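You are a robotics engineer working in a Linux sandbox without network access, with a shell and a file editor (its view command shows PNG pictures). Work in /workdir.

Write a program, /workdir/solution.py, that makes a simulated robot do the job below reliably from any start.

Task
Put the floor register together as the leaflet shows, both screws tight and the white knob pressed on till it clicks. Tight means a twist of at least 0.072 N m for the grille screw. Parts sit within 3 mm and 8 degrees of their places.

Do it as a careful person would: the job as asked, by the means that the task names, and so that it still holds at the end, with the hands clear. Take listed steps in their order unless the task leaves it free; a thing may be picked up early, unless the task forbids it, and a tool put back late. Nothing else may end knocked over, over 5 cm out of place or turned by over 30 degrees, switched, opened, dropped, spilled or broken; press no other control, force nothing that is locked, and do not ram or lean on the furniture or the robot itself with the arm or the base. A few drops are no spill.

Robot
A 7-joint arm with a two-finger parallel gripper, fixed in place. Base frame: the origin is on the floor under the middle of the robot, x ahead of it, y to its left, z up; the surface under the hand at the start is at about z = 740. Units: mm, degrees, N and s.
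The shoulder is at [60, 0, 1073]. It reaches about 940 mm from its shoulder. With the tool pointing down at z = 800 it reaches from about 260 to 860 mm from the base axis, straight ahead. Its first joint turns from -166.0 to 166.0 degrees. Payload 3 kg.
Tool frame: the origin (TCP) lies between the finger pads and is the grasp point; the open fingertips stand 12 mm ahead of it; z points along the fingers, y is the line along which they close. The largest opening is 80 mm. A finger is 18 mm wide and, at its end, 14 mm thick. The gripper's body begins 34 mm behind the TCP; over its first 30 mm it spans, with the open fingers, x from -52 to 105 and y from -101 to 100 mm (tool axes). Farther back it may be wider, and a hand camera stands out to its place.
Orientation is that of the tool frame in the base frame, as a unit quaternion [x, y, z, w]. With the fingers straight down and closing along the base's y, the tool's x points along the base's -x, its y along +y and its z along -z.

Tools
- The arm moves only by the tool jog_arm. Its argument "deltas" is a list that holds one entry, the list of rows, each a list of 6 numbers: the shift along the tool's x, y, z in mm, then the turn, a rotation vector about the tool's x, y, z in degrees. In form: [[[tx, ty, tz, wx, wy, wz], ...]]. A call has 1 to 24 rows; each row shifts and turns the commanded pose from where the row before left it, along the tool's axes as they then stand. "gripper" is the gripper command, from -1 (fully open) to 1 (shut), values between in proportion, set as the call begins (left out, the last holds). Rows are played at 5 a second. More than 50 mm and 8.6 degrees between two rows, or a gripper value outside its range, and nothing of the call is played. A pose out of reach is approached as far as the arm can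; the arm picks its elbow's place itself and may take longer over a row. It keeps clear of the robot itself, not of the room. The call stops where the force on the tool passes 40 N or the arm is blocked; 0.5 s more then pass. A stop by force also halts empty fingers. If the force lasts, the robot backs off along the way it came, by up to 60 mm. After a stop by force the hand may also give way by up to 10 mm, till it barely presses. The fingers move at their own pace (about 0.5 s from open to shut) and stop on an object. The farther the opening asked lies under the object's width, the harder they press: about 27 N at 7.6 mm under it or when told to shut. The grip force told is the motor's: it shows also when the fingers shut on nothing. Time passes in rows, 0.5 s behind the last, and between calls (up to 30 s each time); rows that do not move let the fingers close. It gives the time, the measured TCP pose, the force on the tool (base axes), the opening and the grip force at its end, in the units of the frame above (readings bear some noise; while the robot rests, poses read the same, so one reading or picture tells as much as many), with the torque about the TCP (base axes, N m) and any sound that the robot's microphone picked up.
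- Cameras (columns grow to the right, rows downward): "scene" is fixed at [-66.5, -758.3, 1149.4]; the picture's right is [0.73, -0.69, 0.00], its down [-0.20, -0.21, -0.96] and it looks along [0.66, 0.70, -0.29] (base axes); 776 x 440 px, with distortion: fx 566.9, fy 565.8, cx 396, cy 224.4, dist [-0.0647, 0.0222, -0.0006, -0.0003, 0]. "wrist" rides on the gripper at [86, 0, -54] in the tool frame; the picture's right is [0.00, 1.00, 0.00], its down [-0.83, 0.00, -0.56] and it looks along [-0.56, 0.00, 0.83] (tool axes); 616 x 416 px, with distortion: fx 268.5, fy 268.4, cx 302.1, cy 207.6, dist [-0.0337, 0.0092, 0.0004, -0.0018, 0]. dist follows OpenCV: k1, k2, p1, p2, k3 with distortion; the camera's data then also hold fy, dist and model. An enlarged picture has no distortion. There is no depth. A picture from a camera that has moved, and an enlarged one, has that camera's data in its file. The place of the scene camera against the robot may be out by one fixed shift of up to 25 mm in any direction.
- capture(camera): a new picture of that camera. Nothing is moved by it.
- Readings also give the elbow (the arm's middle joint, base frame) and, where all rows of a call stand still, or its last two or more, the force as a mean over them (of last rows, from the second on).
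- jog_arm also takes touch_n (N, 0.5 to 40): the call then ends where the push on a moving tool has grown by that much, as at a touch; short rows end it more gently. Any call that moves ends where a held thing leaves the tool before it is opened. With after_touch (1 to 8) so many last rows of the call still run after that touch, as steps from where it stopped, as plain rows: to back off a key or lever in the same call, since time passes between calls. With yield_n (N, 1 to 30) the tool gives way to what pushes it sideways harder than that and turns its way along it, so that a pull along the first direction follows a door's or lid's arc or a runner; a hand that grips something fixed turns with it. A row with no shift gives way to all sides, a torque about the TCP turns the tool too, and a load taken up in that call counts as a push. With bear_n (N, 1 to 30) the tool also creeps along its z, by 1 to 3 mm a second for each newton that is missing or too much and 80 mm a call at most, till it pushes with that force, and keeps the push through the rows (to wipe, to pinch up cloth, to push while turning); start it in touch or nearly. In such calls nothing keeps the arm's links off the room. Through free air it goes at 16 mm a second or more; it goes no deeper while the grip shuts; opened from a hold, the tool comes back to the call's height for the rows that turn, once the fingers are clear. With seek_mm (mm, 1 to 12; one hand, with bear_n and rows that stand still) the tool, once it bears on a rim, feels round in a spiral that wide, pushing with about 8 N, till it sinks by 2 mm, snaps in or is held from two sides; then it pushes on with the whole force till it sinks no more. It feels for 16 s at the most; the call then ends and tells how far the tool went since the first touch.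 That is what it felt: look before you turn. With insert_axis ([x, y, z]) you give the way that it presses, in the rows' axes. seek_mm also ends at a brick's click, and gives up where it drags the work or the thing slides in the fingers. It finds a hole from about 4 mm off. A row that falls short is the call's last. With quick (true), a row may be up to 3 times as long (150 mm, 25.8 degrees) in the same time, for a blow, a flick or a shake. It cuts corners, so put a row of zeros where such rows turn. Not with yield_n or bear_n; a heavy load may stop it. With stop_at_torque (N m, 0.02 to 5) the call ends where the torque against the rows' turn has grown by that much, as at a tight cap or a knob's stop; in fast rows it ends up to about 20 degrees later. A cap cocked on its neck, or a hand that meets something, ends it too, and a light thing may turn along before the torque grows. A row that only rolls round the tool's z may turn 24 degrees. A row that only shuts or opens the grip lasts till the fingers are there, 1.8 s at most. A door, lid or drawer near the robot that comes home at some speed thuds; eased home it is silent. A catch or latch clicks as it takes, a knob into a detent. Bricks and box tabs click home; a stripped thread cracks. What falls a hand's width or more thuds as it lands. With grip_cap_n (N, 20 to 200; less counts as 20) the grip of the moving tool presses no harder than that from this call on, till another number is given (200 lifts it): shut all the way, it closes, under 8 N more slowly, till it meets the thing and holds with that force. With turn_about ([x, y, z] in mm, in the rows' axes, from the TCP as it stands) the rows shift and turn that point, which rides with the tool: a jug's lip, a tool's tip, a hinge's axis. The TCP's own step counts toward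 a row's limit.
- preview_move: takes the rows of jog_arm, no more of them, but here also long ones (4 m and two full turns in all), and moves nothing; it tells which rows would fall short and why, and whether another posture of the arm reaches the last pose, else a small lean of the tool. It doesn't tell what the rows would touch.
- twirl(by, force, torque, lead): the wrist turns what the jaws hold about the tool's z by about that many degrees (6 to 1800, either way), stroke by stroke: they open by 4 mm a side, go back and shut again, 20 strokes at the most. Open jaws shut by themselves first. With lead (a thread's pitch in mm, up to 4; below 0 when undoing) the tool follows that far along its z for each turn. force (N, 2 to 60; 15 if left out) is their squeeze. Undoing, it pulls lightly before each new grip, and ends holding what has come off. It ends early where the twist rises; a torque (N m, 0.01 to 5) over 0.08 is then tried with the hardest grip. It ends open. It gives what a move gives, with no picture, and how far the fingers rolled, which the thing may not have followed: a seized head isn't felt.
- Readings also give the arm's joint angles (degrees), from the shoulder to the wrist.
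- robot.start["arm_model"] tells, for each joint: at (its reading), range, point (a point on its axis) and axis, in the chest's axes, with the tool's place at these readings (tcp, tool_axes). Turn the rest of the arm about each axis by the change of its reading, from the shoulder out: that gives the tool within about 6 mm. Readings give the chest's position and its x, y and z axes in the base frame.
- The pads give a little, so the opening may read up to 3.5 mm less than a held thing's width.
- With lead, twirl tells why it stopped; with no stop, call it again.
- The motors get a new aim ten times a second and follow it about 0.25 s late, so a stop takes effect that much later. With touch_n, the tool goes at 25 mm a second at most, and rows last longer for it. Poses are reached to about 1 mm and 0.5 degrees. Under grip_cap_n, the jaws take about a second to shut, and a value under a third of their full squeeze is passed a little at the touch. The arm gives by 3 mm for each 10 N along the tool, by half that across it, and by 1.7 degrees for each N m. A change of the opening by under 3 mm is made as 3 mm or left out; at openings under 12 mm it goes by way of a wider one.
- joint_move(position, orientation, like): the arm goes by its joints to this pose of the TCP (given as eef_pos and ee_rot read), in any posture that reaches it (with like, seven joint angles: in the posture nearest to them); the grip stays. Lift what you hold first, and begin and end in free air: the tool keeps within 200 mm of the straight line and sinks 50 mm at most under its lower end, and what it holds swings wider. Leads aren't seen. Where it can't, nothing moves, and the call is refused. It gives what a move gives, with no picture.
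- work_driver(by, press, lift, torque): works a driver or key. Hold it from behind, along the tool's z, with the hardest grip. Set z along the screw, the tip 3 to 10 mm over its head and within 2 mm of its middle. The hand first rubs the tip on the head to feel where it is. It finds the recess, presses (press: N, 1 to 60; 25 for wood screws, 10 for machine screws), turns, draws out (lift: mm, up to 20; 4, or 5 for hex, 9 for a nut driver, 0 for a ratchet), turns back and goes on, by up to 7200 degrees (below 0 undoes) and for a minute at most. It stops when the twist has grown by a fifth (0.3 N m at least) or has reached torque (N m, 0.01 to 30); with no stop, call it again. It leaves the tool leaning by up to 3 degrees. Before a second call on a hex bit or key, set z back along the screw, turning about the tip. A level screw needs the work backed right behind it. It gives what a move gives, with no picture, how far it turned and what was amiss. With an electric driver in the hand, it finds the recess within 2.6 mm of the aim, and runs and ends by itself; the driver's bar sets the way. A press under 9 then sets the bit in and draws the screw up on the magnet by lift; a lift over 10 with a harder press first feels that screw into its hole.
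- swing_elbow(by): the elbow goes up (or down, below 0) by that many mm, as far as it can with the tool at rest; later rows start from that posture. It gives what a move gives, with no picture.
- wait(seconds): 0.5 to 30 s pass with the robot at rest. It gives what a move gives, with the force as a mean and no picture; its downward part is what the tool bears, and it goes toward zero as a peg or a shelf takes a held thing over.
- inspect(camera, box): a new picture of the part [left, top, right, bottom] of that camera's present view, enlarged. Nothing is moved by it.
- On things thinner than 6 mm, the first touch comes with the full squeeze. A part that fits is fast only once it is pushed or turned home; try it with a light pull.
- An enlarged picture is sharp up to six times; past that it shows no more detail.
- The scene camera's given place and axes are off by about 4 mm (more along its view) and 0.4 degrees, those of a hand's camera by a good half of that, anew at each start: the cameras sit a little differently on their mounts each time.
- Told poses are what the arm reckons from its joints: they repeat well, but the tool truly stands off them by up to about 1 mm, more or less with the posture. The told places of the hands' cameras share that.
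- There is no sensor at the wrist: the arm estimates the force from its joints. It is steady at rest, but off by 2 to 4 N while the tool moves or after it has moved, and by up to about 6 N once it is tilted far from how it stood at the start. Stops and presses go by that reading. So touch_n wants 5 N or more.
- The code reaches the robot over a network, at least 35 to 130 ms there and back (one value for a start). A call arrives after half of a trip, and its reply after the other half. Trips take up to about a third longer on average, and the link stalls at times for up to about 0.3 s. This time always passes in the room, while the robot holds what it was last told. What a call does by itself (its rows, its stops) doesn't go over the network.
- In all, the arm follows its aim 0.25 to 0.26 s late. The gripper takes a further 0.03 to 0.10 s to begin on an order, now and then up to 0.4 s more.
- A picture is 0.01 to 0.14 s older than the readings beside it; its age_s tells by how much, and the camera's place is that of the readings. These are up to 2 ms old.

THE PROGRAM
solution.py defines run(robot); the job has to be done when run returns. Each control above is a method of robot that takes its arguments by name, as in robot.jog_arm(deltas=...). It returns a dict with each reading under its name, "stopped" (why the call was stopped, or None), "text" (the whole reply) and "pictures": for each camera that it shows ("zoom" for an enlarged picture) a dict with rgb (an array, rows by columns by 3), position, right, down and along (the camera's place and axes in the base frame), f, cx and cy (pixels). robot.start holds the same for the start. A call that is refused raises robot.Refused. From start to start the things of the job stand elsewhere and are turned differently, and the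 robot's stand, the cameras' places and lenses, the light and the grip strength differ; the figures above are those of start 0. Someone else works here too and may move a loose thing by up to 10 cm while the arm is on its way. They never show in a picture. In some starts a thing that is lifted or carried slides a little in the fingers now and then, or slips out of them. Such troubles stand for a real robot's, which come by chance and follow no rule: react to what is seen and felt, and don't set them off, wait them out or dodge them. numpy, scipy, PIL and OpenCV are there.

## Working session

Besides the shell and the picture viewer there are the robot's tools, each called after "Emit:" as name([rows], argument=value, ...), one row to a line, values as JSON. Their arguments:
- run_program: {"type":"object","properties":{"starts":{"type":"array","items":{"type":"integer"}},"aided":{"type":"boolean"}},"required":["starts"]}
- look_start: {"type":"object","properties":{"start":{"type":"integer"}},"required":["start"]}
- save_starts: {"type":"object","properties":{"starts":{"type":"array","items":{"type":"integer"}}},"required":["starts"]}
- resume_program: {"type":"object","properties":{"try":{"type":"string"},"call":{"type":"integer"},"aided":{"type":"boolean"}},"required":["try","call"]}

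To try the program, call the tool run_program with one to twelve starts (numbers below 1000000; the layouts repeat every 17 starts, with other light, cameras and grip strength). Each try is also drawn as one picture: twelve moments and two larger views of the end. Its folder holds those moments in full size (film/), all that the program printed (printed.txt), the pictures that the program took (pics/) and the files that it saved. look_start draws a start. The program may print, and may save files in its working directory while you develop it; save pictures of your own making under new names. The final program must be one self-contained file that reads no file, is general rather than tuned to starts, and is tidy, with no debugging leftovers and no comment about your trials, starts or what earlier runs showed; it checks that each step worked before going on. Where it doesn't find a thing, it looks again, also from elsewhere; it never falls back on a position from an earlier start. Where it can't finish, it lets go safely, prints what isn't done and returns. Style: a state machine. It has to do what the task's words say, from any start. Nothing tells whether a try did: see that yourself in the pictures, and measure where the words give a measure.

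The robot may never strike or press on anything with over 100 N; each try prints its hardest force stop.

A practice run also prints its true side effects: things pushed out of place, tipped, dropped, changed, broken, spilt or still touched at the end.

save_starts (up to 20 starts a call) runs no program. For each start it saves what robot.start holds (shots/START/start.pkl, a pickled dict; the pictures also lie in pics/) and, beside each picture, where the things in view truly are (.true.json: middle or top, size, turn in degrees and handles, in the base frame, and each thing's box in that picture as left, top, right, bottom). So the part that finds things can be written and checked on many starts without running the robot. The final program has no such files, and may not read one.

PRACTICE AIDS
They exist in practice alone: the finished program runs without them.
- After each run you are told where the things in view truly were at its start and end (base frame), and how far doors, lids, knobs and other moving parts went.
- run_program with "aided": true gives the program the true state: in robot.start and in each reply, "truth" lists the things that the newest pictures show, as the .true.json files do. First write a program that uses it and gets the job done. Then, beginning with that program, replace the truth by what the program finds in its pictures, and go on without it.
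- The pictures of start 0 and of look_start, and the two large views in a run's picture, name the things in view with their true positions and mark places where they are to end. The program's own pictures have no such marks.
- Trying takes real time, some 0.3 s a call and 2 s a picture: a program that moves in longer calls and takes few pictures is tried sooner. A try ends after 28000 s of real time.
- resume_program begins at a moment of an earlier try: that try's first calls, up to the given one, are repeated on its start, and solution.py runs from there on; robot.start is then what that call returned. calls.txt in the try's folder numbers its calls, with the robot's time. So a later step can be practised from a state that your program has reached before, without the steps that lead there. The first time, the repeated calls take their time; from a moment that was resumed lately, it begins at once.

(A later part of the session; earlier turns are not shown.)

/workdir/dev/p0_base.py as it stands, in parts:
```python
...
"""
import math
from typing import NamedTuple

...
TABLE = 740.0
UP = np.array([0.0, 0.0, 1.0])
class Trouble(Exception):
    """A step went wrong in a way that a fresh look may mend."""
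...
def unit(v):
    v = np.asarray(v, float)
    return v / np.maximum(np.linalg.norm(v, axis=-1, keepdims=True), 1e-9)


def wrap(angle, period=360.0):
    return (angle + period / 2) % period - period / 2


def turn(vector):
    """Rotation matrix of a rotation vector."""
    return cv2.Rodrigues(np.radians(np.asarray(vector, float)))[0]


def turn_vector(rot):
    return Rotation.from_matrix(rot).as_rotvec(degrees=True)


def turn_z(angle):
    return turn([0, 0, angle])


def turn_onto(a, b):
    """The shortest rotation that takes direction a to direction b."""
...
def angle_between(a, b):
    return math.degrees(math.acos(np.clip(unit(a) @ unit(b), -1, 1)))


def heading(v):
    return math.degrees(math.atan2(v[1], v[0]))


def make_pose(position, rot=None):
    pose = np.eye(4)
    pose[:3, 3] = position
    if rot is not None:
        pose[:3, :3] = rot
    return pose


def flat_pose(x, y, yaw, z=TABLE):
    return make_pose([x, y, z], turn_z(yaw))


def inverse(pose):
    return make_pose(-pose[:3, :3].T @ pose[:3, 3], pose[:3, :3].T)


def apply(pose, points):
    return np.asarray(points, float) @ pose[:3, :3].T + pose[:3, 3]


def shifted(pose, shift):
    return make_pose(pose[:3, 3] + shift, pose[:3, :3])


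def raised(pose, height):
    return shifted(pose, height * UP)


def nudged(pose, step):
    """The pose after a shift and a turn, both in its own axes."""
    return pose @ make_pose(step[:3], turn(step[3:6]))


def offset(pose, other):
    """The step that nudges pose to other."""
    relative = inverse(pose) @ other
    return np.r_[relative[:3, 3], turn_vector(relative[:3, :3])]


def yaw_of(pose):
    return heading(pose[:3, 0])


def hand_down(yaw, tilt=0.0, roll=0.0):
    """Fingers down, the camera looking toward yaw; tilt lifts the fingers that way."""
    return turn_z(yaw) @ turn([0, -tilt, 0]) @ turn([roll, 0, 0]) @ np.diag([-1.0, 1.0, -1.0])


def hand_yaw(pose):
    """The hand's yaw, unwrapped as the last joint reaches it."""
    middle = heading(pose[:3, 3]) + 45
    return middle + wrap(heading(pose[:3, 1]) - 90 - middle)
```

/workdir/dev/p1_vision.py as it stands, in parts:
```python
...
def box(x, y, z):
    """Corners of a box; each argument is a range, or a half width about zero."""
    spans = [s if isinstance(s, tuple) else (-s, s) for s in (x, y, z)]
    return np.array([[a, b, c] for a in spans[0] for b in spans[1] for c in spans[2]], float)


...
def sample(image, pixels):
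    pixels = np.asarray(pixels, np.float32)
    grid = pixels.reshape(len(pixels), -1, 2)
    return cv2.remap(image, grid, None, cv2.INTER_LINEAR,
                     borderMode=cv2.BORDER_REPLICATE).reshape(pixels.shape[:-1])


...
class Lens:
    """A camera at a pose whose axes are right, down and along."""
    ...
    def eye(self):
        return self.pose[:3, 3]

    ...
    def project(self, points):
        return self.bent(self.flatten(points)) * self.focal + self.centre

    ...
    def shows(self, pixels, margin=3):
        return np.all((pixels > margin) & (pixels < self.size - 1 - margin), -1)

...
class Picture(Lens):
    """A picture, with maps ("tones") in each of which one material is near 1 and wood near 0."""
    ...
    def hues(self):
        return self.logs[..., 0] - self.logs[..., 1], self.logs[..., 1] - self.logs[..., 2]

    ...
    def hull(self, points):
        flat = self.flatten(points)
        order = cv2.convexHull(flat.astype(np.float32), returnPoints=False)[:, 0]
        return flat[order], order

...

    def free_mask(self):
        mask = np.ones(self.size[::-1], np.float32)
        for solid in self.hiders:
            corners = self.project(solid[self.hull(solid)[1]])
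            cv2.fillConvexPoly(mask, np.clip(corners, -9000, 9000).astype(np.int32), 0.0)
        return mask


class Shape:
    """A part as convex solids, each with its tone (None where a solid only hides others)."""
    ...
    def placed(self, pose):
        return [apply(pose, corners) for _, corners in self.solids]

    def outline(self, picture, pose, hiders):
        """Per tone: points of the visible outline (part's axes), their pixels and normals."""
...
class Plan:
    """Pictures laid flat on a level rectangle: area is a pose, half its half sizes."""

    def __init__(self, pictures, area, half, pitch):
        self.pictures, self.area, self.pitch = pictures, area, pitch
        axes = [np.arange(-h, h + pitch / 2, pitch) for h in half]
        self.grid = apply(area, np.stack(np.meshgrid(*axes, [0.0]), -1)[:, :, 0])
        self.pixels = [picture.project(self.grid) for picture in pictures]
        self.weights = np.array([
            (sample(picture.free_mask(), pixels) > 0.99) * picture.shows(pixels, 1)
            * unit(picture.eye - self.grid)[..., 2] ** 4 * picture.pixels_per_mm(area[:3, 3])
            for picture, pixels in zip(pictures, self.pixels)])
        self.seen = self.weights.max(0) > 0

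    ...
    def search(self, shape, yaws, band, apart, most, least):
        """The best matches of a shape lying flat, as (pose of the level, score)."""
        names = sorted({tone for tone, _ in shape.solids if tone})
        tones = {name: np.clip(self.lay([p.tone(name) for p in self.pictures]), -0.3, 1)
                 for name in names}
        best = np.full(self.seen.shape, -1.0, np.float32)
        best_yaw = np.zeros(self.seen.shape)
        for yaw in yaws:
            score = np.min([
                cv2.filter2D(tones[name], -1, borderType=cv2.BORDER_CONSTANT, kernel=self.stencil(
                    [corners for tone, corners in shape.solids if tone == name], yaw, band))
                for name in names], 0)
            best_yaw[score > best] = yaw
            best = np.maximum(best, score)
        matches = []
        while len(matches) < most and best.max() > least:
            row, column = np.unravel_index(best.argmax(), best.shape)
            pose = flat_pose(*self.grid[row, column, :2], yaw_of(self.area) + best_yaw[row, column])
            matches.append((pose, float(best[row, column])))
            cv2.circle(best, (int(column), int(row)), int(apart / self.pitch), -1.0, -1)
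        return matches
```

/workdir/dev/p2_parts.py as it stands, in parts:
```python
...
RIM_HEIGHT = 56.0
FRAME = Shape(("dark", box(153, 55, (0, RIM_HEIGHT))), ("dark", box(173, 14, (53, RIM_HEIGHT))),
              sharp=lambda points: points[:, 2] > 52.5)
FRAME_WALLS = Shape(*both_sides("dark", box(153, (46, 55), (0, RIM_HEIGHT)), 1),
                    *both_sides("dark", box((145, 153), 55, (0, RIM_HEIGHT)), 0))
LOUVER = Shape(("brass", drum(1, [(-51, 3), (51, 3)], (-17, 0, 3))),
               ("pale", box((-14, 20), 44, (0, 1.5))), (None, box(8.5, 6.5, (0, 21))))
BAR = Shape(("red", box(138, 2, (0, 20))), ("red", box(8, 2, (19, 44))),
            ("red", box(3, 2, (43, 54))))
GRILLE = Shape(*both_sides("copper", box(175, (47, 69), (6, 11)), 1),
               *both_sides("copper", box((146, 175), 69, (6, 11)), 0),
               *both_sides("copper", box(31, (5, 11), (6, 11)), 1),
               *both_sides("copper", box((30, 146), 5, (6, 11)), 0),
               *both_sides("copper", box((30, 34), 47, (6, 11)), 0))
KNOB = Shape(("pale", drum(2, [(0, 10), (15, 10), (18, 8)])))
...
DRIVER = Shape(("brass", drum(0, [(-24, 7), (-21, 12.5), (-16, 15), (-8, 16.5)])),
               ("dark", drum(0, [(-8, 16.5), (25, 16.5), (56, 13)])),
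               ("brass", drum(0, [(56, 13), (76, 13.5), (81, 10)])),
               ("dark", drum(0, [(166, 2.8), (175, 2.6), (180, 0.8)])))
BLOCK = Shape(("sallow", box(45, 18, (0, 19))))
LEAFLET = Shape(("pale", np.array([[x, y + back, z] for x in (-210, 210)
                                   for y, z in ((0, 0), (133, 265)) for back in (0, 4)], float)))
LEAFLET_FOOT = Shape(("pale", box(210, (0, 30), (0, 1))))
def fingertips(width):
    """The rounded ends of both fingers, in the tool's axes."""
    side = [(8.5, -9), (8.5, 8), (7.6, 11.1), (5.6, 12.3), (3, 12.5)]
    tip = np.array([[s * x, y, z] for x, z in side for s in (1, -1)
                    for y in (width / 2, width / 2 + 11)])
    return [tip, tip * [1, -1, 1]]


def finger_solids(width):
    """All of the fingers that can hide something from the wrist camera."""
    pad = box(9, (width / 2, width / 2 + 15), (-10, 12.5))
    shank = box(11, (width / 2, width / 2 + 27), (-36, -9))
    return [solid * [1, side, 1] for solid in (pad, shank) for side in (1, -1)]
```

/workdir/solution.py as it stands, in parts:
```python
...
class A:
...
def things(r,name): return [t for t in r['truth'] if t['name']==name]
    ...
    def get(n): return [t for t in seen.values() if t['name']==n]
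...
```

```bash
cd /workdir; python3 - <<'E'
s=open('dev/p1_vision.py').read()
s=s.replace('''    def free_mask(self):
        mask = np.ones(self.size[::-1], np.float32)
        for solid in self.hiders:
            corners = self.project(solid[self.hull(solid)[1]])
            cv2.fillConvexPoly(mask, np.clip(corners, -9000, 9000).astype(np.int32), 0.0)
        return mask
''','''    def free_mask(self, hiders):
        mask = np.ones(self.size[::-1], np.float32)
        for solid in self.hiders + list(hiders):
            ring = solid[self.hull(solid)[1]]
            corners = self.project(np.linspace(ring, np.roll(ring, -1, 0), 6, axis=1))
            cv2.fillPoly(mask, [np.clip(corners, -9000, 9000).reshape(-1, 2).astype(np.int32)], 0.0)
        return mask
''')
s=s.replace('''    def __init__(self, pictures, area, half, pitch):''','''    def __init__(self, pictures, area, half, pitch, hiders=()):''')
s=s.replace("sample(picture.free_mask(), pixels)","sample(picture.free_mask(hiders), pixels)")
s=s.replace('''        for yaw in yaws:
            score = np.min([''','''        for yaw in yaws:
            score = self.seen * np.min([''') if False else s
open('dev/p1_vision.py','w').write(s)
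s=open('dev/p2_parts.py').read()
s=s.replace('''FRAME = Shape(("dark", box(153, 55, (0, RIM_HEIGHT))), ("dark", box(173, 14, (53, RIM_HEIGHT))),''','''FRAME = Shape(("dark", box(153, 55, (0, 55.2))), ("dark", box(173, 14, (53, 55.2))),''')
s+='''

def skin(corners, pitch):
    """Points all over the faces of a box."""
    low, high = corners.min(0), corners.max(0)
    counts = np.ceil((high - low) / pitch).astype(int) + 1
    shares = np.stack(np.meshgrid(*[np.linspace(0, 1, n) for n in counts]), -1).reshape(-1, 3)
    return low + shares[np.any((shares == 0) | (shares == 1), 1)] * (high - low)


@functools.lru_cache(maxsize=None)
def hand_skin(width):
    """Points over the fingers, the gripper's body, its plug, the camera and the wrist."""
    inner = width / 2
    finger = np.concatenate([skin(box(6, (inner, inner + 14), (9, 12.5)), 4),
                             skin(box(8.5, (inner, inner + 14), (-9, 10)), 4),
                             skin(box(10, (inner + 2, inner + 19), (-20, -9)), 6),
                             skin(box(11, (inner + 2, inner + 27), (-34, -20)), 7)])
    return np.concatenate([finger, finger * [1, -1, 1],
                           skin(box(22, 101, (-44, -34)), 8), skin(box(32, 101, (-130, -44)), 16),
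                           skin(box((-52, -32), 20, (-95, -46)), 10),
                           skin(box((68, 108), 20, (-80, -37)), 10),
                           skin(box((32, 70), 20, (-90, -55)), 14),
                           skin(box(55, 55, (-290, -130)), 28)])


# The room that each kind of thing takes, as boxes in its own axes.
BULK = {
    "frame": [box(153, 55, (0, RIM_HEIGHT)), box(173, 14, (0, RIM_HEIGHT)),
              box(115, 75, (0, 12)), box(175, 30, (0, 12))],
    "leaflet": [box(212, (-2, 120), (0, 300))],
    "wall": [box((-900, -585), (30, 200), (0, 1200))],
    "grille": [box(175, 69, (0, 11))],
    "tie bar": [box(138, 2, (0, 20)), box(8, 2, (0, 54))],
    "stand": [box(122, 20, (0, 18))],
    "driver": [box((-24, 81), 17, 17), box((81, 180), 4, 4)],
    "louver": [box(20, 51, (0, 6)), box(8, 6, (0, 21))],
    "knob": [box(10, 10, (0, 18))],
    "block": [box(46, 19, (0, 19))],
    "screw": [box((-2, 18), 4.5, 4.5)],
}
LEAFLET_LEAN = make_pose([0, 0, 0], turn([-26.7, 0, 0]))
'''
open('dev/p2_parts.py','w').write(s)
s=open('dev/p0_base.py').read()
s=s.replace("import math\n","import functools\nimport math\n")
open('dev/p0_base.py','w').write(s)
E
cat > dev/p3_arm.py <<'E'


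# ---------------------------------------------------------------- arm and camera

def way(start, goal, step, turn_step=8.0):
    """Poses from start to goal; the hand turns the way that its last joint allows."""
    swing = hand_yaw(goal) - hand_yaw(start)
    if np.linalg.norm(offset(start, goal)[3:]) < 30:
        swing = wrap(swing)
    lean = turn_vector(start[:3, :3].T @ turn_z(-swing) @ goal[:3, :3])
    shift = goal[:3, 3] - start[:3, 3]
    count = math.ceil(max(np.linalg.norm(shift) / step, math.hypot(swing, np.linalg.norm(lean))
                          * (1.4 if abs(swing) > 5 < np.linalg.norm(lean) else 1) / turn_step, 0.5))
    return [make_pose(start[:3, 3] + shift * share,
                      turn_z(swing * share) @ start[:3, :3] @ turn(lean * share))
            for share in np.arange(1, count + 1) / count]


class Arm:
    """Moves the tool. pose is where it stands, aim where it was last sent."""

    def __init__(self, robot):
        self.robot = robot
        self.take(robot.start)
        self.aim = self.pose
        chest = np.array(robot.start["chest position"], float)
        self.shoulder = chest + robot.start["arm_model"]["point"][1] @ np.array(
            robot.start["chest axes"], float)

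    def take(self, reply):
        self.reply = reply
        self.pose = make_pose(reply["eef_pos"], Rotation.from_quat(reply["ee_rot"]).as_matrix())
        self.width = float(reply["grip_width"])

    @property
    def height(self):
        return self.pose[2, 3] - TABLE

    def strain(self, pose):
        """0 for a pose that is easy to reach; above 1 for one that is likely out of reach."""
        fingers = pose[:3, 2]
        back = self.shoulder - (pose[:3, 3] - 207 * fingers)
        stretch = np.linalg.norm(back - 88 * unit(back - (back @ fingers) * fingers))
        twist = abs(hand_yaw(pose) - heading(pose[:3, 3]) - 45)
        return max(0, (stretch - 670) / 40, (300 - stretch) / 70, (twist - 130) / 34)

    def reaches(self, goal, start=None):
        poses = [self.aim] + [pose for pose in (start, goal) if pose is not None]
        path = poses[:1] + [pose for a, b in zip(poses, poses[1:]) for pose in way(a, b, 300, 50)]
        rows = [offset(a, b).tolist() for a, b in zip(path, path[1:])]
        return "every row is in reach" in self.robot.preview_move(deltas=[rows])["text"]

    def play(self, poses, **options):
        """Runs through the poses and tells why it stopped early, or None."""
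        for first in range(0, len(poses), 24):
            chunk = [self.aim] + poses[first:first + 24]
            rows = [offset(a, b).tolist() for a, b in zip(chunk, chunk[1:])]
            self.take(self.robot.jog_arm(deltas=[rows], **options))
            self.aim = chunk[-1]
            if self.reply["stopped"]:
                self.aim = self.pose
                return self.reply["stopped"]
        return None

    def rest(self, seconds=0.5):
        self.take(self.robot.wait(seconds=seconds))

    def go(self, *goals, step=40.0, **options):
        """Through free air to the goals, one after the other."""
        poses = [self.aim]
        for goal in goals:
            poses += way(poses[-1], goal, step)
        stopped = self.play(poses[1:] + poses[-1:] * 2, **options)
        if stopped:
            raise Trouble(f"the arm stopped: {stopped}")
        miss = offset(self.pose, self.aim)
        if np.linalg.norm(miss[:3]) > 5 or np.linalg.norm(miss[3:]) > 2.5:
            self.aim = self.pose
            if np.linalg.norm(miss[:3]) > 15 or np.linalg.norm(miss[3:]) > 5:
                raise Trouble("the arm did not reach its pose")

    def settle(self, goal, within=(0.7, 0.5, 0.8), tries=4, **options):
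        """Goes to a near goal and corrects until the readings agree with it."""
        self.go(goal, step=10, **options)
        for _ in range(tries):
            miss = offset(self.pose, goal)
            if np.all(np.abs(miss[:3]) < within) and np.linalg.norm(miss[3:]) < 0.4:
                break
            self.go(nudged(self.aim, miss), step=10)

    def feel(self, shift, force=8.0, step=1.5):
        """Moves by shift unless the tool meets something; tells whether it did."""
        stopped = self.play(way(self.aim, shifted(self.aim, shift), step), touch_n=force)
        if stopped and self.slipped():
            raise Trouble(f"the arm stopped: {stopped}")
        return bool(stopped)

    def slipped(self):
        return "left" in str(self.reply["stopped"]) or "slip" in str(self.reply["stopped"])

    def rise(self, height, step=12.0):
        self.go(raised(self.aim, height), step=step)

    def grip(self, width):
        self.play([self.aim] * 3, gripper=float(np.clip(1 - width / 40, -1, 1)))
        return self.width


class Camera:
    """The wrist camera. mount is its pose in the tool's axes."""

    def __init__(self, robot, arm):
        self.robot, self.arm = robot, arm
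        self.shot = robot.start["pictures"]["wrist"]
        self.mount = inverse(arm.pose) @ self.told_pose(self.shot)
        self.roll = np.eye(3)
        self.tint = (0.0, 0.0)

    @staticmethod
    def told_pose(shot):
        axes = np.stack([shot["right"], shot["down"], shot["along"]], 1)
        return make_pose(shot["position"], Rotation.from_matrix(axes).as_matrix())

    def shoot(self, points):
        """The whole view, or an enlarged part of it that holds the points."""
        if points is not None:
            lens = Lens(self.shot, self.arm.pose @ self.mount)
            pixels = np.clip(lens.project(points), 0, lens.size)
            low, high = pixels.min(0), pixels.max(0)
            size = lens.size * max(1 / 6, np.max((high - low) / lens.size))
            corner = np.clip((low + high - size) / 2, 0, lens.size - size)
            if size[0] < 0.9 * lens.size[0]:
                window = [int(v) for v in np.r_[corner, corner + size]]
                return self.robot.inspect(camera="wrist", box=window), "zoom"
        return self.robot.capture(camera="wrist"), "wrist"

    def take(self, points=None):
        reply, name = self.shoot(points)
        self.arm.take(reply)
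        shot, hand = reply["pictures"][name], self.arm.pose
        pose = make_pose(apply(hand, self.mount[:3, 3]), self.told_pose(shot)[:3, :3] @ self.roll)
        return Picture(shot, pose, self.tint,
                       [apply(hand, solid) for solid in finger_solids(self.arm.width)])

    def calibrate(self):
        """Finds the camera's place on the hand from the open fingertips."""
        width, mount = self.arm.width, self.mount
        picture = self.take(apply(self.arm.pose, box(14, width / 2 + 12, (-9, 17))))
        picture.pose, picture.hiders = np.eye(4), []

        def near_pads(points):
            points = apply(mount, points)
            return (np.abs(points[:, 1]) < width / 2 + 8) & (points[:, 2] > -6)

        tips = Shape(*[("dark", apply(inverse(mount), tip)) for tip in fingertips(width)],
                     sharp=near_pads)
        fit = fit_shape(tips, [picture], np.eye(4), (3, 3, 4, 0, 0, 0.3), 4, slack=0.25)
        if fit.score > 0.7:
            self.mount = mount @ inverse(fit.pose)
            self.roll = self.roll @ fit.pose[:3, :3].T
        return fit.score > 0.7

    def vantage(self, target, distance, yaw, elevation):
        """The hand's pose from which the camera looks at the target."""
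        ahead = angle_between(self.mount[:3, 2], UP)
        rot = hand_down(yaw, 90 - ahead - elevation)
        return make_pose(target - rot @ (self.mount[:3, 3] + distance * self.mount[:3, 2]), rot)


# ---------------------------------------------------------------- the bench

class Thing:
    def __init__(self, kind, pose):
        self.kind, self.pose = kind, pose

    @property
    def place(self):
        return self.pose[:3, 3]

    def boxes(self):
        pose = self.pose @ LEAFLET_LEAN if self.kind == "leaflet" else self.pose
        return [(pose, corners) for corners in BULK[self.kind]]

    def solids(self, margin=0.0):
        return [apply(pose, corners + margin * np.sign(corners - corners.mean(0)))
                for pose, corners in self.boxes()]

    def distance(self, points):
        """The least distance of the points from this thing; below zero inside it."""
        least = np.inf
        for pose, corners in self.boxes():
            beyond = np.abs(apply(inverse(pose), points) - corners.mean(0)) - np.ptp(corners, axis=0) / 2
            gaps = np.linalg.norm(np.maximum(beyond, 0), axis=-1) + np.minimum(beyond.max(-1), 0)
            least = min(least, float(np.min(gaps)))
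        return least


class Bench:
    """What is known to stand on the table. pose lies under the frame, y away from the robot."""

    def __init__(self, pose):
        self.pose = pose
        self.things = [Thing("wall", pose)]

    def at(self, x, y, z=0.0):
        return apply(self.pose, [x, y, z])

    def all(self, kind):
        return [thing for thing in self.things if thing.kind == kind]

    def add(self, kind, pose):
        self.things.append(Thing(kind, pose))
        return self.things[-1]

    def forget(self, *things):
        self.things = [thing for thing in self.things if thing not in things]

    def hiders(self, but=(), margin=0.0):
        return [solid for thing in self.things if thing not in but and thing.kind != "wall"
                for solid in thing.solids(margin)]

    def room(self, hand, width, but=(), load=()):
        """The free room round the hand and the points that it carries, 60 at most."""
        local = hand_skin(2 * math.ceil(width / 2))
        points = apply(hand, local)
        room = min(60.0, points[local[:, 2] < -15, 2].min() - TABLE)
        if len(load):
            points = np.r_[points, apply(hand, load)]
        for thing in self.things:
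            near = np.linalg.norm(thing.place[:2] - hand[:2, 3]) < 420
            if thing not in but and (near or thing.kind in ("wall", "leaflet")):
                top = max(solid[:, 2].max() for solid in thing.solids())
                low = points[points[:, 2] < top + room]
                if len(low):
                    room = min(room, thing.distance(low))
        return room
E
cat > dev/p4_job.py <<'E'


# ---------------------------------------------------------------- finding and handling things

class Sought(NamedTuple):
    """How a kind of thing is sought in pictures of the table."""
    shape: Shape
    level: float
    lift: float
    yaws: range
    apart: float
    least: float


SOUGHT = {
    "grille": Sought(GRILLE, 11, 0, range(0, 180, 2), 120, 0.35),
    "tie bar": Sought(BAR, 22, 5, range(0, 180, 2), 140, 0.25),
    "driver": Sought(DRIVER, 16, 15.5, range(0, 360, 4), 80, 0.22),
    "louver": Sought(LOUVER, 2, 0, range(0, 360, 6), 50, 0.14),
    "knob": Sought(KNOB, 12, 0, range(1), 30, 0.25),
    "block": Sought(BLOCK, 15, 0, range(0, 180, 6), 60, 0.18),
}
FLAT = (8, 8, 0, 0, 0, 8)
TIP_REACH = 12.5


class Hands:
    """Looking, moving, picking up and putting down; the job's steps build on these."""

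    def __init__(self, robot):
        self.robot = robot
        self.arm = Arm(robot)
        self.camera = Camera(robot, self.arm)
        self.bench = None
        self.calibrated = False
        self.held = None

    # -- moving

    def load(self):
        """Points over the held thing, in the tool's axes."""
        if self.held is None:
            return ()
        return apply(self.held.pose, np.concatenate([skin(b, 10) for b in BULK[self.held.kind]]))

    def travel(self, goal, width=None):
        """Up, across and down to the goal, at the lowest level with room to spare."""
        arm, load = self.arm, self.load()
        start, opening = arm.aim, max(arm.width, width or 0)
        best, most = None, -np.inf
        for level in (0, 110, 150, 200, 270, 350, 430):
            ends = [raised(pose, max(0, TABLE + level - pose[2, 3])) for pose in (start, goal)]
            rooms = [self.bench.room(pose, opening, load=load)
                     for pose in ends[:1] + way(*ends, 40, 15)]
            spare = min(rooms) - (20 if level else min(20, rooms[0] - 1, rooms[-1] - 1))
            if min(rooms) > 3 and spare > most:
                best, most = ends, spare
            if most >= 0:
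                break
        if best is None:
            raise Trouble("no free way for the hand")
        options = {} if width is None else {"gripper": 1 - width / 40}
        arm.go(*best, goal, step=40 if self.held is None else 28, **options)

    def cheapest(self, offers, width, but=(), least_room=1.5):
        """Of (cost, pose, ...) offers, the one that best joins low cost, room and easy reach."""
        best, least = None, np.inf
        for offer in sorted(offers, key=lambda offer: offer[0]):
            strain = self.arm.strain(offer[1])
            cost = offer[0] + 6 * strain ** 2
            if strain < 1.15 and cost < least:
                room = self.bench.room(offer[1], width, but)
                cost += 0.06 * max(0, 12 - room) ** 2
                if room >= least_room and cost < least:
                    best, least = (cost,) + offer[1:], cost
        return best

    # -- looking

    def view(self, target, distance, yaw=None, elevation=80, span=None, width=None):
        """A picture of the target, from about that side; span enlarges to that half size."""
        yaw = heading(target) if yaw is None else yaw
        offers = [(abs(aside) / 20 + lower / 8 + (farther - 1) * 8,
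                   self.camera.vantage(target, distance * farther, yaw + aside, elevation - lower))
                  for aside in (0, 20, -20, 45, -45, 90, -90, 180)
                  for lower in (0, 10, 20) for farther in (1, 1.3, 1.7)]
        offers = [offer for offer in offers if self.arm.strain(offer[1]) < 0.8]
        best = self.cheapest(offers, max(self.arm.width, width or 0), least_room=20)
        if best is None:
            raise Trouble("no place to look from")
        self.travel(best[1], width)
        if span is None:
            return self.camera.take()
        lens = self.arm.pose @ self.camera.mount
        return self.camera.take(target + box(span, 0.6 * span, 0) @ lens[:3, :3].T)

    def close_up(self, shape, pose, margin):
        """A picture of a shape from where the hand stands."""
        around = box(*[(low - margin, high + margin) for low, high
                       in zip(shape.corners.min(0), shape.corners.max(0))])
        return self.camera.take(apply(pose, around))

    def survey(self, again=False):
        """Pictures of the whole table, and in them every loose thing but the screws."""
        bench = self.bench
        spots = [(-300, -120), (-420, 120), (0, 0), (400, 120), (300, -120)] if again else [
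            (-370, 40), (0, 90), (370, 40)]
        if apply(inverse(bench.pose), self.arm.pose[:3, 3])[0] > 0:
            spots.reverse()
        pictures = [self.view(bench.at(*spot), 400 if again else 440,
                              yaw_of(bench.pose) + (110 if again else 90), 80, width=4)
                    for spot in spots]
        wanted = self.wanted()
        bench.forget(*[thing for thing in bench.things if thing.kind in wanted])
        self.find_leaflet(pictures)
        for kind, count in wanted.items():
            self.find(kind, count, pictures)

    def wanted(self):
        raise NotImplementedError

    def find_leaflet(self, pictures):
        bench = self.bench
        known = bench.all("leaflet")
        plan = Plan(pictures, nudged(bench.pose, [0, 210, 0, 0, 0, 0]), (480, 135), 3,
                    bench.hiders(known))
        fits = [fit_shape(LEAFLET, pictures, pose, (40, 15, 0, 0, 0, 5), 40, slack=2)
                for pose, _ in plan.search(LEAFLET_FOOT, range(-36, 37, 2), 20, 40, 3, 0.06)]
        best = max(fits, key=lambda fit: fit.score, default=None)
        if best and best.score > 0.35:
            bench.forget(*known)
            bench.add("leaflet", best.pose)
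        elif not known:
            raise Trouble("the leaflet is not in sight")

    def find(self, kind, count, pictures):
        sought, bench = SOUGHT[kind], self.bench
        hiders = bench.hiders([t for t in bench.things if t.kind in ("stand", "screw")], 1)
        plan = Plan(pictures, nudged(bench.pose, [-10, 10, sought.level, 0, 0, 0]), (565, 285), 2,
                    hiders)
        for pose, _ in plan.search(sought.shape, sought.yaws, 7, sought.apart, 2 * count + 1,
                                   sought.least):
            fit = fit_shape(sought.shape, pictures, raised(pose, sought.lift), FLAT, 8, hiders, 1.2)
            fresh = all(np.linalg.norm(thing.place - fit.pose[:3, 3]) > 35
                        for thing in bench.all(kind))
            if fresh and fit.score > 0.45 and len(bench.all(kind)) < count:
                bench.add(kind, fit.pose)

    def need(self, kind):
        """The known things of a kind; looks for them, twice if need be, where there is none."""
        for again in (False, True):
            if not self.bench.all(kind):
                self.survey(again)
        if not self.bench.all(kind):
            raise Trouble(f"no {kind} in sight")
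        return self.bench.all(kind)

    def refit(self, thing, shape, pictures, spread=FLAT, reach=8, least=0.55):
        """Corrects a thing's pose from nearer pictures; forgets it if it is no longer there."""
        hiders = self.bench.hiders([thing] + self.bench.all("stand") + self.bench.all("louver"))
        fit = fit_shape(shape, pictures, thing.pose, spread, reach, hiders)
        if fit.score < least:
            self.bench.forget(thing)
            raise Trouble(f"the {thing.kind} is not where it was")
        thing.pose = fit.pose

    def check_hold(self, shape, picture, spread, reach=6, least=0.5):
        """Measures how the held thing sits in the fingers."""
        hand = self.arm.pose
        fit = fit_shape(shape, [picture], hand @ self.held.pose, spread, reach)
        if fit.score < least:
            raise Trouble(f"the {self.held.kind} does not sit in the fingers as it should")
        self.held.pose = inverse(hand) @ fit.pose

    # -- picking up and putting down

    def take_hold(self, thing, grasp, widths):
        """From above the grasp: down, shut, and check that the opening lies within widths."""
        arm = self.arm
        above = arm.aim[2, 3] - grasp[2, 3]
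        arm.go(raised(grasp, above), step=15)
        if arm.feel(-(above - 3) * UP, 10, step=5):
            arm.rise(30)
            self.bench.forget(thing)
            raise Trouble(f"something is in the way of the {thing.kind}")
        arm.settle(grasp, (1.0, 0.8, 0.8), 2, touch_n=12)
        self.shut_on(thing, widths)

    def shut_on(self, thing, widths):
        arm = self.arm
        opening = arm.width
        self.bench.forget(thing)
        if not widths[0] < arm.grip(0) < widths[1]:
            arm.grip(opening)
            arm.rise(60)
            raise Trouble(f"the fingers missed the {thing.kind}")
        self.held = Thing(thing.kind, inverse(arm.pose) @ thing.pose)
        self.widths = widths

    def centre_hold(self):
        """The jaws have squared and centred the held thing's flat sides."""
        rot = self.held.pose[:3, :3]
        self.held.pose = make_pose(self.held.pose[:3, 3] * [1, 0, 1],
                                   turn_onto(rot[:, 1], [0, np.sign(rot[1, 1]), 0]) @ rot)

    def hand_for(self, pose):
        """The hand's pose that brings the held thing to this pose."""
        return pose @ inverse(self.held.pose)

    def let_go(self, width, height):
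        self.arm.grip(width)
        self.held = None
        self.arm.rise(min(height, 15), step=5)
        self.arm.rise(height - min(height, 15), step=25)
E
cat > dev/p5_steps.py <<'E'


# ---------------------------------------------------------------- the job

SLOTS = [-126.0 + 42 * k for k in range(7)]
LEDGE, BAR_LEVEL, GRILLE_LEVEL = 12.0, 19.0, 50.0


class Job(Hands):
    """A state machine: each step does one thing, checks it and names the next step."""

    def __init__(self, robot):
        super().__init__(robot)
        self.frame = None
        self.empty_slots = list(SLOTS)
        self.done = set()

    def wanted(self):
        counts = {"grille": 1, "tie bar": 1, "driver": 1, "louver": len(self.empty_slots),
                  "knob": 1, "block": 1}
        return {kind: 0 if kind in self.done else count for kind, count in counts.items()}

    def in_frame(self, x, z):
        return nudged(self.frame, [x, 0, z, 0, 0, 0])

    # -- the frame

    def find_frame(self):
        arm, camera = self.arm, self.camera
        arm.go(raised(arm.aim, max(0, 400 - arm.height)), gripper=-1.0)
        for azimuth in (0, 40, -40, 80, -80):
            area = flat_pose(*(turn_z(azimuth) @ [500, 0, 0])[:2], azimuth)
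            arm.go(camera.vantage(area[:3, 3], 560, azimuth, 85))
            picture = camera.take()
            plan = Plan([picture], raised(area, 50), (380, 600), 3)
            for pose, _ in plan.search(FRAME_WALLS, range(0, 180, 3), 14, 80, 3, 0.2):
                fit = fit_shape(FRAME, [picture], pose, FLAT, 12, slack=2)
                if fit.score > 0.7 and self.measure_frame(fit.pose, picture):
                    return self.look_round
        raise Trouble("the frame is not in sight")

    def measure_frame(self, pose, overview):
        arm, camera = self.arm, self.camera
        if pose[:2, 1] @ pose[:2, 3] < 0:
            pose = nudged(pose, [0, 0, 0, 0, 0, 180])
        wood = overview.project(apply(pose, skin(box(450, (-250, 100), 0), 15)))
        camera.tint = [float(np.median(sample(hue, wood[overview.shows(wood)])))
                       for hue in overview.hues()]
        for x, y in ((0, -30), (-380, -40), (380, -40), (0, -200)):
            if not self.calibrated:
                arm.go(camera.vantage(apply(pose, [x, y - 90, 0]), 400, yaw_of(pose) + 90, 85))
                self.calibrated = camera.calibrate()
        arm.go(camera.vantage(apply(pose, [0, 0, RIM_HEIGHT]), 300, yaw_of(pose) + 90, 88))
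        picture = self.close_up(FRAME, pose, 12)
        fit = fit_shape(FRAME, [picture], pose, FLAT, 8, slack=0.8)
        if fit.score < 0.65:
            return False
        self.bench = Bench(fit.pose)
        self.frame = max((fit.pose, nudged(fit.pose, [0, 0, 0, 0, 0, 180])),
                         key=lambda frame: self.post_glint(picture, frame))
        self.bench.add("frame", self.frame)
        return True

    @staticmethod
    def post_glint(picture, frame):
        """How bright the posts' tops are, were the frame to face this way."""
        tops = [[x - 17 + side + across, y, 27.5] for x in SLOTS for side in (-6.8, 6.8)
                for y in (-48.5, 48.5) for across in (-0.7, 0, 0.7)]
        return -sample(picture.tone("dark"), picture.project(apply(frame, tops))).mean()

    def look_round(self):
        self.survey()
        if any(len(self.bench.all(kind)) < count for kind, count in self.wanted().items()):
            self.survey(again=True)
        for bar in self.bench.all("tie bar"):
            self.bench.add("stand", raised(bar.pose, TABLE - bar.place[2]))
        return self.fit_louver

    # -- louvers

    def plan_louver(self, louver):
        """(cost, grasp, slot): a grip across the fork that also reaches an empty slot."""
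        offers = []
        for side in (0, 180):
            for tilt in (0, -10, 8):
                hold = make_pose([0, 0, 18], hand_down(side, tilt))
                strain, _, slot = min((self.arm.strain(self.in_frame(x, LEDGE) @ hold), x, x)
                                      for x in self.empty_slots)
                if strain < 1.15:
                    offers.append((abs(tilt) / 4 + 6 * strain ** 2, louver.pose @ hold, slot))
        return self.cheapest(offers, 32, [louver])

    def fit_louver(self):
        if not self.empty_slots:
            return self.fit_bar
        plans = [(self.plan_louver(louver), louver) for louver in self.need("louver")]
        plans = [(plan, louver) for plan, louver in plans if plan]
        if not plans:
            self.bench.forget(*self.bench.all("louver"))
            raise Trouble("no louver can be gripped")
        (_, grasp, slot), louver = max(plans, key=lambda pair: self.arm.strain(
            self.in_frame(0, LEDGE) @ inverse(pair[1].pose) @ pair[0][1]) - 0.02 * pair[0][0])
        hold = inverse(louver.pose) @ grasp
        self.travel(raised(grasp, 65), width=32)
        self.refit(louver, LOUVER, [self.close_up(LOUVER, louver.pose, 12)])
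        self.take_hold(louver, louver.pose @ hold, (9, 14))
        self.centre_hold()
        self.arm.rise(25)
        self.seat_louver(slot)
        self.empty_slots.remove(slot)
        return self.fit_louver

    def refit_frame(self, picture, hiders):
        """The frame as this posture of the arm sees it; only its sides are seen well."""
        fit = fit_shape(FRAME, [picture], self.frame, (0, 2, 0, 0, 0, 0.2), 3, hiders)
        return fit.pose if fit.score > 0.4 else self.frame

    def seat_louver(self, slot):
        arm = self.arm
        self.travel(self.hand_for(self.in_frame(slot, RIM_HEIGHT + 25)))
        for _ in range(4):
            arm.go(self.hand_for(self.in_frame(slot, RIM_HEIGHT + 7)), step=10)
            picture = self.camera.take(apply(self.in_frame(slot, RIM_HEIGHT), box(40, 66, (0, 15))))
            self.check_hold(LOUVER, picture, (3, 0.5, 3, 0.3, 10, 0.5))
            frame = self.refit_frame(picture, LOUVER.placed(arm.pose @ self.held.pose))
            seat = nudged(frame, [slot, 0, LEDGE, 0, 0, 0])
            arm.settle(self.hand_for(raised(seat, RIM_HEIGHT - LEDGE + 3)), (1.5, 0.4, 1.5))
            if not arm.feel(-(RIM_HEIGHT - LEDGE - 3) * UP, 10, step=3):
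                arm.feel(-9 * UP)
            if (arm.pose @ self.held.pose)[2, 3] < seat[2, 3] + 1.8:
                break
        else:
            raise Trouble("the louver does not go down into its notches")
        self.let_go(26, 60)
        fit = fit_shape(LOUVER, [self.close_up(LOUVER, seat, 10)], seat, (4, 1, 0, 0, 0, 4), 5)
        miss = offset(seat, fit.pose)
        if fit.score < 0.35 or abs(miss[0]) > 3.5 or abs(miss[5]) > 3:
            raise Trouble("the louver does not lie in its notches")

    # -- tie bar

    def fit_bar(self):
        arm, bench = self.arm, self.bench
        bar = self.need("tie bar")[0]
        facing = heading(bar.place)
        side = facing + wrap(yaw_of(bar.pose) + 90 - facing, 180)
        pictures = [self.view(apply(bar.pose, BAR.middle), 250, side, 55, span=160)]
        self.refit(bar, BAR, pictures, (8, 8, 0, 0, 0, 8))
        offers = []
        for end in (0, 180):
            for tilt in (0, -10):
                hold = make_pose([0, 0, 37], hand_down(end, tilt))
                strain = min(arm.strain(self.bar_seat(way) @ hold) for way in (0, 180))
                offers.append((abs(tilt) / 4 + 6 * strain ** 2, bar.pose @ hold, hold))
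        plan = self.cheapest(offers, 26, [bar])
        if plan is None:
            raise Trouble("the tie bar cannot be gripped")
        _, grasp, hold = plan
        self.travel(raised(grasp, 60), width=26)
        pictures.append(self.camera.take(apply(bar.pose, box(100, 25, (0, 54)))))
        self.refit(bar, BAR, pictures, (3, 3, 1.5, 3, 0.5, 2), 4)
        bench.forget(*bench.all("stand"))
        bench.add("stand", raised(bar.pose, TABLE - bar.place[2]))
        self.take_hold(bar, bar.pose @ hold, (1.5, 6))
        self.centre_hold()
        arm.rise(25, step=4)
        self.seat_bar(min((0, 180), key=lambda way: arm.strain(self.hand_for(self.bar_seat(way)))))
        self.done.add("tie bar")
        return self.clear_screws

    def bar_seat(self, way, frame=None):
        return nudged(self.frame if frame is None else frame, [0, 0, BAR_LEVEL, 0, 0, way])

    def seat_bar(self, way):
        arm = self.arm
        self.travel(self.hand_for(raised(self.bar_seat(way), 60)))
        for along in (0, 1.5, -1.5, 3, -3):
            arm.go(self.hand_for(raised(self.bar_seat(way), 22)), step=8)
            picture = self.camera.take()
            self.check_hold(BAR, picture, (0, 0.5, 0, 0.3, 0, 1))
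            frame = self.refit_frame(picture, [])
            seat = nudged(self.bar_seat(way, frame), [along, 0, 0, 0, 0, 0])
            arm.settle(self.hand_for(raised(seat, 17)), (0.6, 0.5, 1.5))
            arm.feel(-20 * UP, 10)
            if (arm.pose @ self.held.pose)[2, 3] < seat[2, 3] + 1.8:
                break
        else:
            raise Trouble("the tie bar does not go down onto the pins")
        self.let_go(24, 60)
        picture = self.view(apply(seat, BAR.middle), 230, yaw_of(self.bench.pose) + 90, 72, span=160)
        fit = fit_shape(BAR, [picture], seat, (4, 0.5, 4, 0, 2, 0), 5)
        print('bar', offset(seat, fit.pose).round(2), fit.score)

    def clear_screws(self):
        return None
E
cat > dev/p9_run.py <<'E'


def run(robot):
    job = Job(robot)
    step = job.find_frame
    while step:
        step = step()
E
cat > dev/debug.py <<'E'


# ======== dev only
import pickle, base64, time, sys, traceback
np.set_printoptions(precision=2, suppress=True, linewidth=200)
DBG = dict(n=0, calls=0, t=0, truth={}, pics=0)
class Spy:
    def __init__(s, r): s.r = r; s.start = r.start; s.Refused = r.Refused
    def __getattr__(s, name):
        f = getattr(s.r, name)
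        def call(**kw):
            r = f(**kw); DBG['calls'] += 1; DBG['t'] = r.get('time_s', DBG['t'])
            if name in ('capture', 'inspect'): DBG['pics'] += 1
            if r.get('truth'): DBG['truth'] = r['truth']
            if r.get('stopped') or r.get('heard') or name in ('twirl', 'work_driver'):
                log('   ', name, {k: v for k, v in kw.items() if k != 'deltas'}, '->', r.get('stopped'), r.get('heard') or '', np.array(r['eef_pos']), 'F', np.array(r['ft_force']), 'w', r['grip_width'], r['text'].split('\n')[0][:200] if name != 'jog_arm' else '')
            return r
        return call
LOG = open('log.txt', 'w')
def log(*a):
    print(f"[{DBG['calls']} {DBG['t']:.0f}s]", *a, file=LOG, flush=True)
_print = print
def print(*a, **k):
    if 'file' in k: return _print(*a, **k)
    _print(*a); log('PRINT', *a)
_fit = fit_shape
def fit_shape(shape, pictures, guess, spread, reach, hiders=(), slack=0.4):
    f = _fit(shape, pictures, guess, spread, reach, hiders, slack)
    name = next((k for k, v in globals().items() if v is shape), '?'); who = sys._getframe(1).f_code.co_name
    if who in QUIET: return f
    DBG['n'] += 1
    log(f"  fit#{DBG['n']} {name} {who} d", offset(guess, f.pose), f'score {f.score:.2f} n {f.count} at', f.pose[:3, 3], f'{yaw_of(f.pose):.1f}')
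    if who not in ('find', 'find_leaflet', '<listcomp>'):
        ims = []
        for p in pictures:
            im = np.clip(np.exp(p.logs) - 6, 0, 255); im = (255 * (im / 255) ** 0.7).astype(np.uint8)[:, :, ::-1].copy()
            for tone, pts, px, n in shape.outline(p, f.pose, list(hiders)):
                for q in px: im[int(round(q[1])), int(round(q[0]))] = (0, 255, 0)
            ims.append(im[::-1, ::-1])
        if len({i.shape for i in ims}) == 1: cv2.imwrite(f"fit{DBG['n']:03d}_{name}.jpg", np.hstack(ims), [1, 92])
    return f
QUIET = ('try_screw',)
_settle = Arm.settle
def settle(s, goal, *a, **k):
    c = DBG['calls']; _settle(s, goal, *a, **k); log('   settle', DBG['calls'] - c, 'miss', offset(s.pose, goal), 'aim', offset(s.pose, s.aim)[:3], 'j', np.array(s.reply['joint angles']).round())
Arm.settle = settle
_feel = Arm.feel
def feel(s, shift, *a, **k):
    r = _feel(s, shift, *a, **k); log('   feel', np.array(shift), r, 'h', round(s.height, 2), 'aim', offset(s.pose, s.aim)[:3], 'F', s.reply['ft_force']); return r
Arm.feel = feel
_grip = Arm.grip
def grip(s, w):
    r = _grip(s, w); log('   grip', w, '->', r, s.reply['finger_force']); return r
Arm.grip = grip
_check = Hands.check_hold
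def check_hold(s, *a, **k):
    _check(s, *a, **k); log('   held', s.held.kind, s.held.pose[:3, 3], 'x', s.held.pose[:3, 0] * 57.3, 'y', s.held.pose[:3, 1] * 57.3)
Hands.check_hold = check_hold
_survey = Hands.survey
def survey(s, again=False):
    _survey(s, again); log('SURVEY', again, [(t.kind, *apply(inverse(s.bench.pose), t.place)[:2].round().astype(int).tolist(), round(wrap(yaw_of(t.pose) - yaw_of(s.bench.pose)))) for t in s.bench.things[2:]])
Hands.survey = survey
def snapshot(job, name):
    cam = {k: v for k, v in vars(job.camera).items() if k not in ('robot', 'arm')}
    cam['shot'] = {k: (v if k != 'rgb' else v.shape) for k, v in cam['shot'].items()}
    st = {k: v for k, v in vars(job).items() if k not in ('robot', 'arm', 'camera', 'bench', 'held')}
    bench = job.bench and (job.bench.pose, [(t.kind, t.pose) for t in job.bench.things])
    held = job.held and (job.held.kind, job.held.pose)
    pickle.dump(dict(step=name, cam=cam, st=st, bench=bench, held=held, aim=job.arm.aim, shoulder=job.arm.shoulder, calls=DBG['calls']), open(f"state{DBG['calls']}.pkl", 'wb'))
def wrap_step(name):
    f = getattr(Job, name)
    def step(job):
        log('STEP', name); snapshot(job, name)
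        try: return f(job)
        except Trouble as e: log('TROUBLE', name, e); raise
    step.__name__ = name; setattr(Job, name, step)
for _n in STEP_NAMES:
    if hasattr(Job, _n): wrap_step(_n)
_run = run
def restore(robot, S):
    job = Job.__new__(Job); job.robot = robot
    job.arm = Arm.__new__(Arm); job.arm.robot = robot; job.arm.take(robot.start); job.arm.aim = S['aim']; job.arm.shoulder = S['shoulder']
    job.camera = Camera.__new__(Camera); vars(job.camera).update(S['cam'], robot=robot, arm=job.arm); job.camera.shot['rgb'] = np.zeros(job.camera.shot['rgb'], np.uint8)
    vars(job).update(FRESH); vars(job).update(S['st'])
    job.bench = Bench(S['bench'][0]); job.bench.things = [Thing(*t) for t in S['bench'][1]]; job.held = S['held'] and Thing(*S['held'])
    DBG['calls'] = S['calls']
    return job
def run(robot):
    robot = Spy(robot); t0 = time.time()
    try:
        if RESUME:
            S = pickle.loads(base64.b64decode(RESUME)); job = restore(robot, S)
            if 'experiment' in globals(): experiment(job)
            else: job.work(getattr(job, S['step']))
        else: _run(robot)
    except Exception:
        log(traceback.format_exc()); _print(traceback.format_exc()[-900:])
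    _print(f"calls {DBG['calls']} pics {DBG['pics']} sim {DBG['t']:.0f}s real {time.time() - t0:.0f}s cpu {time.process_time():.0f}s")
E
cat > dev/build.py <<'E'
"""build.py final | dev [statefile [experiment.py]]"""
import glob,sys,base64
src=''.join(open(f).read() for f in sorted(glob.glob('/workdir/dev/p[0-9]_*.py')))
if sys.argv[1]=='dev':
    res=base64.b64encode(open(sys.argv[2],'rb').read()).decode() if len(sys.argv)>2 else ''
    src+='\nSTEP_NAMES="find_frame look_round fit_louver fit_bar clear_screws fit_grille fit_screw run_in_screw tighten_screws fit_knob finish".split()\nRESUME=%r\nFRESH={}\n'%res+open('/workdir/dev/debug.py').read()
    if len(sys.argv)>3: src+='\n'+open(sys.argv[3]).read()
open('/workdir/solution.py','w').write(src); compile(src,'s','exec'); print(len(src.split('\n')),'lines')
E
python3 dev/build.py dev; python3 -m pyflakes solution.py 2>&1 | head
```

```text
1244 lines
python3.13: No module named pyflakes
```

Emit:
run_program(starts=[1])

```text
start 1: the program ran to its end; ended at 4 s after 3 calls; force stops 0; side effects: none; picture: runs/020_start1/film.png
truly, at the start (base frame, mm): louver middle [400.0, 294.0, 750.0], turned -92.0 degrees; louver middle [406.0, 361.0, 750.0], turned -91.0 degrees; louver middle [402.0, 431.0, 750.0], turned -89.0 degrees; louver middle [390.0, 535.0, 750.0], turned -15.0 degrees; louver middle [563.0, 535.0, 750.0], turned -54.0 degrees; louver middle [639.0, 315.0, 750.0], turned -173.0 degrees; louver middle [524.0, 323.0, 750.0], turned 179.0 degrees; tie bar middle [565.0, -329.0, 772.0], turned -91.0 degrees; floor grille middle [354.0, 72.0, 745.0], turned -88.0 degrees; grille screw middle [464.0, -22.0, 743.0], turned -169.0 degrees; grille screw middle [616.0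, -395.0, 743.0], turned -72.0 degrees; slide knob middle [724.0, -288.0, 749.0], turned 21.0 degrees; register frame middle [545.0, 50.0, 768.0], turned -90.0 degrees
truly, at the end (base frame, mm): louver middle [400.0, 294.0, 750.0], turned -92.0 degrees; louver middle [406.0, 361.0, 750.0], turned -91.0 degrees; louver middle [402.0, 431.0, 750.0], turned -89.0 degrees; louver middle [390.0, 535.0, 750.0], turned -15.0 degrees; louver middle [563.0, 535.0, 750.0], turned -54.0 degrees; louver middle [639.0, 315.0, 750.0], turned -173.0 degrees; louver middle [524.0, 323.0, 750.0], turned 179.0 degrees; tie bar middle [565.0, -329.0, 772.0], turned -91.0 degrees; floor grille middle [354.0, 72.0, 745.0], turned -88.0 degrees; grille screw middle [464.0, -22.0, 743.0], turned -169.0 degrees; grille screw middle [616.0, -395.0, 743.0], turned -72.0 degrees; slide knob middle [724.0, -288.0, 749.0], turned 21.0 degrees; register frame middle [545.0, 50.0, 768.0], turned -90.0 degrees
Traceback (most recent call last):
  File "solution.py", line 1240, in run
    else: _run(robot)
          ~~~~^^^^^^^
  File "solution.py", line 1141, in run
    step = step()
  File "solution.py", line 1219, in step
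    try: return f(job)
                ~^^^^^
  File "solution.py", line 973, in find_frame
    picture = camera.take()
  File "solution.py", line 628, in take
    self.arm.take(reply)
    ~~~~~~~~~~~~~^^^^^^^
  File "solution.py", line 521, in take
    self.pose = make_pose(reply["eef_pos"], Rotation.from_quat(reply["ee_rot"]).as_matrix())
                          ~~~~~^^^^^^^^^^^
KeyError: 'eef_pos'

calls 3 pics 1 sim 4s real 2s cpu 0s
```

```bash
cd /workdir; python3 - <<'E'
s=open('dev/p3_arm.py').read()
s=s.replace('''        reply, name = self.shoot(points)
        self.arm.take(reply)
''','''        self.arm.rest()
        reply, name = self.shoot(points)
''')
open('dev/p3_arm.py','w').write(s)
E
python3 dev/build.py dev
```

```text
1244 lines
```

Emit:
run_program(starts=[1])

```text
start 1: the program ran to its end; ended at 30 s after 22 calls; force stops 0; side effects: none; picture: runs/021_start1/film.png
truly, at the start (base frame, mm): louver middle [400.0, 294.0, 750.0], turned -92.0 degrees; louver middle [406.0, 361.0, 750.0], turned -91.0 degrees; louver middle [402.0, 431.0, 750.0], turned -89.0 degrees; louver middle [390.0, 535.0, 750.0], turned -15.0 degrees; louver middle [563.0, 535.0, 750.0], turned -54.0 degrees; louver middle [639.0, 315.0, 750.0], turned -173.0 degrees; louver middle [524.0, 323.0, 750.0], turned 179.0 degrees; tie bar middle [565.0, -329.0, 772.0], turned -91.0 degrees; floor grille middle [354.0, 72.0, 745.0], turned -88.0 degrees; grille screw middle [464.0, -22.0, 743.0], turned -169.0 degrees; grille screw middle [616.0, -395.0, 743.0], turned -72.0 degrees; slide knob middle [724.0, -288.0, 749.0], turned 21.0 degrees; register frame middle [545.0, 50.0, 768.0], turned -90.0 degrees
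truly, at the end (base frame, mm): louver middle [400.0, 294.0, 750.0], turned -92.0 degrees; louver middle [406.0, 361.0, 750.0], turned -91.0 degrees; louver middle [402.0, 431.0, 750.0], turned -89.0 degrees; louver middle [390.0, 535.0, 750.0], turned -15.0 degrees; louver middle [563.0, 535.0, 750.0], turned -54.0 degrees; louver middle [639.0, 315.0, 750.0], turned -173.0 degrees; louver middle [524.0, 323.0, 750.0], turned 179.0 degrees; tie bar middle [565.0, -329.0, 772.0], turned -91.0 degrees; floor grille middle [354.0, 72.0, 745.0], turned -88.0 degrees; grille screw middle [464.0, -22.0, 743.0], turned -169.0 degrees; grille screw middle [616.0, -395.0, 743.0], turned -72.0 degrees; slide knob middle [724.0, -288.0, 749.0], turned 21.0 degrees
Traceback (most recent call last):
  File "solution.py", line 1240, in run
    else: _run(robot)
          ~~~~^^^^^^^
  File "solution.py", line 1141, in run
    step = step()
  File "solution.py", line 1219, in step
    try: return f(job)
                ~^^^^^
  File "solution.py", line 1011, in look_round
    self.survey()
    ~~~~~~~~~~~^^
  File "solution.py", line 1206, in survey
    _survey(s, again); log('SURVEY', again, [(t.kind, *apply(inverse(s.bench.pose), t.place)[:2].round().astype(int).tolist(), round(wrap(yaw_of(t.pose) - yaw_of(s.bench.pose)))) for t in s.bench.things[2:]])
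    ~~~~~~~^^^^^^^^^^
  File "solution.py", line 840, in survey
    self.find_leaflet(pictures)
    ~~~~~~~~~~~~~~~~~^^^^^^^^^^
  File "solution.py", line 859, in find_leaflet
    raise Trouble("the leaflet is not in sight")
<run_path>.Trouble: the leaflet is not in sight

calls 22 pics 7 sim 30s real 19s cpu 1s
```

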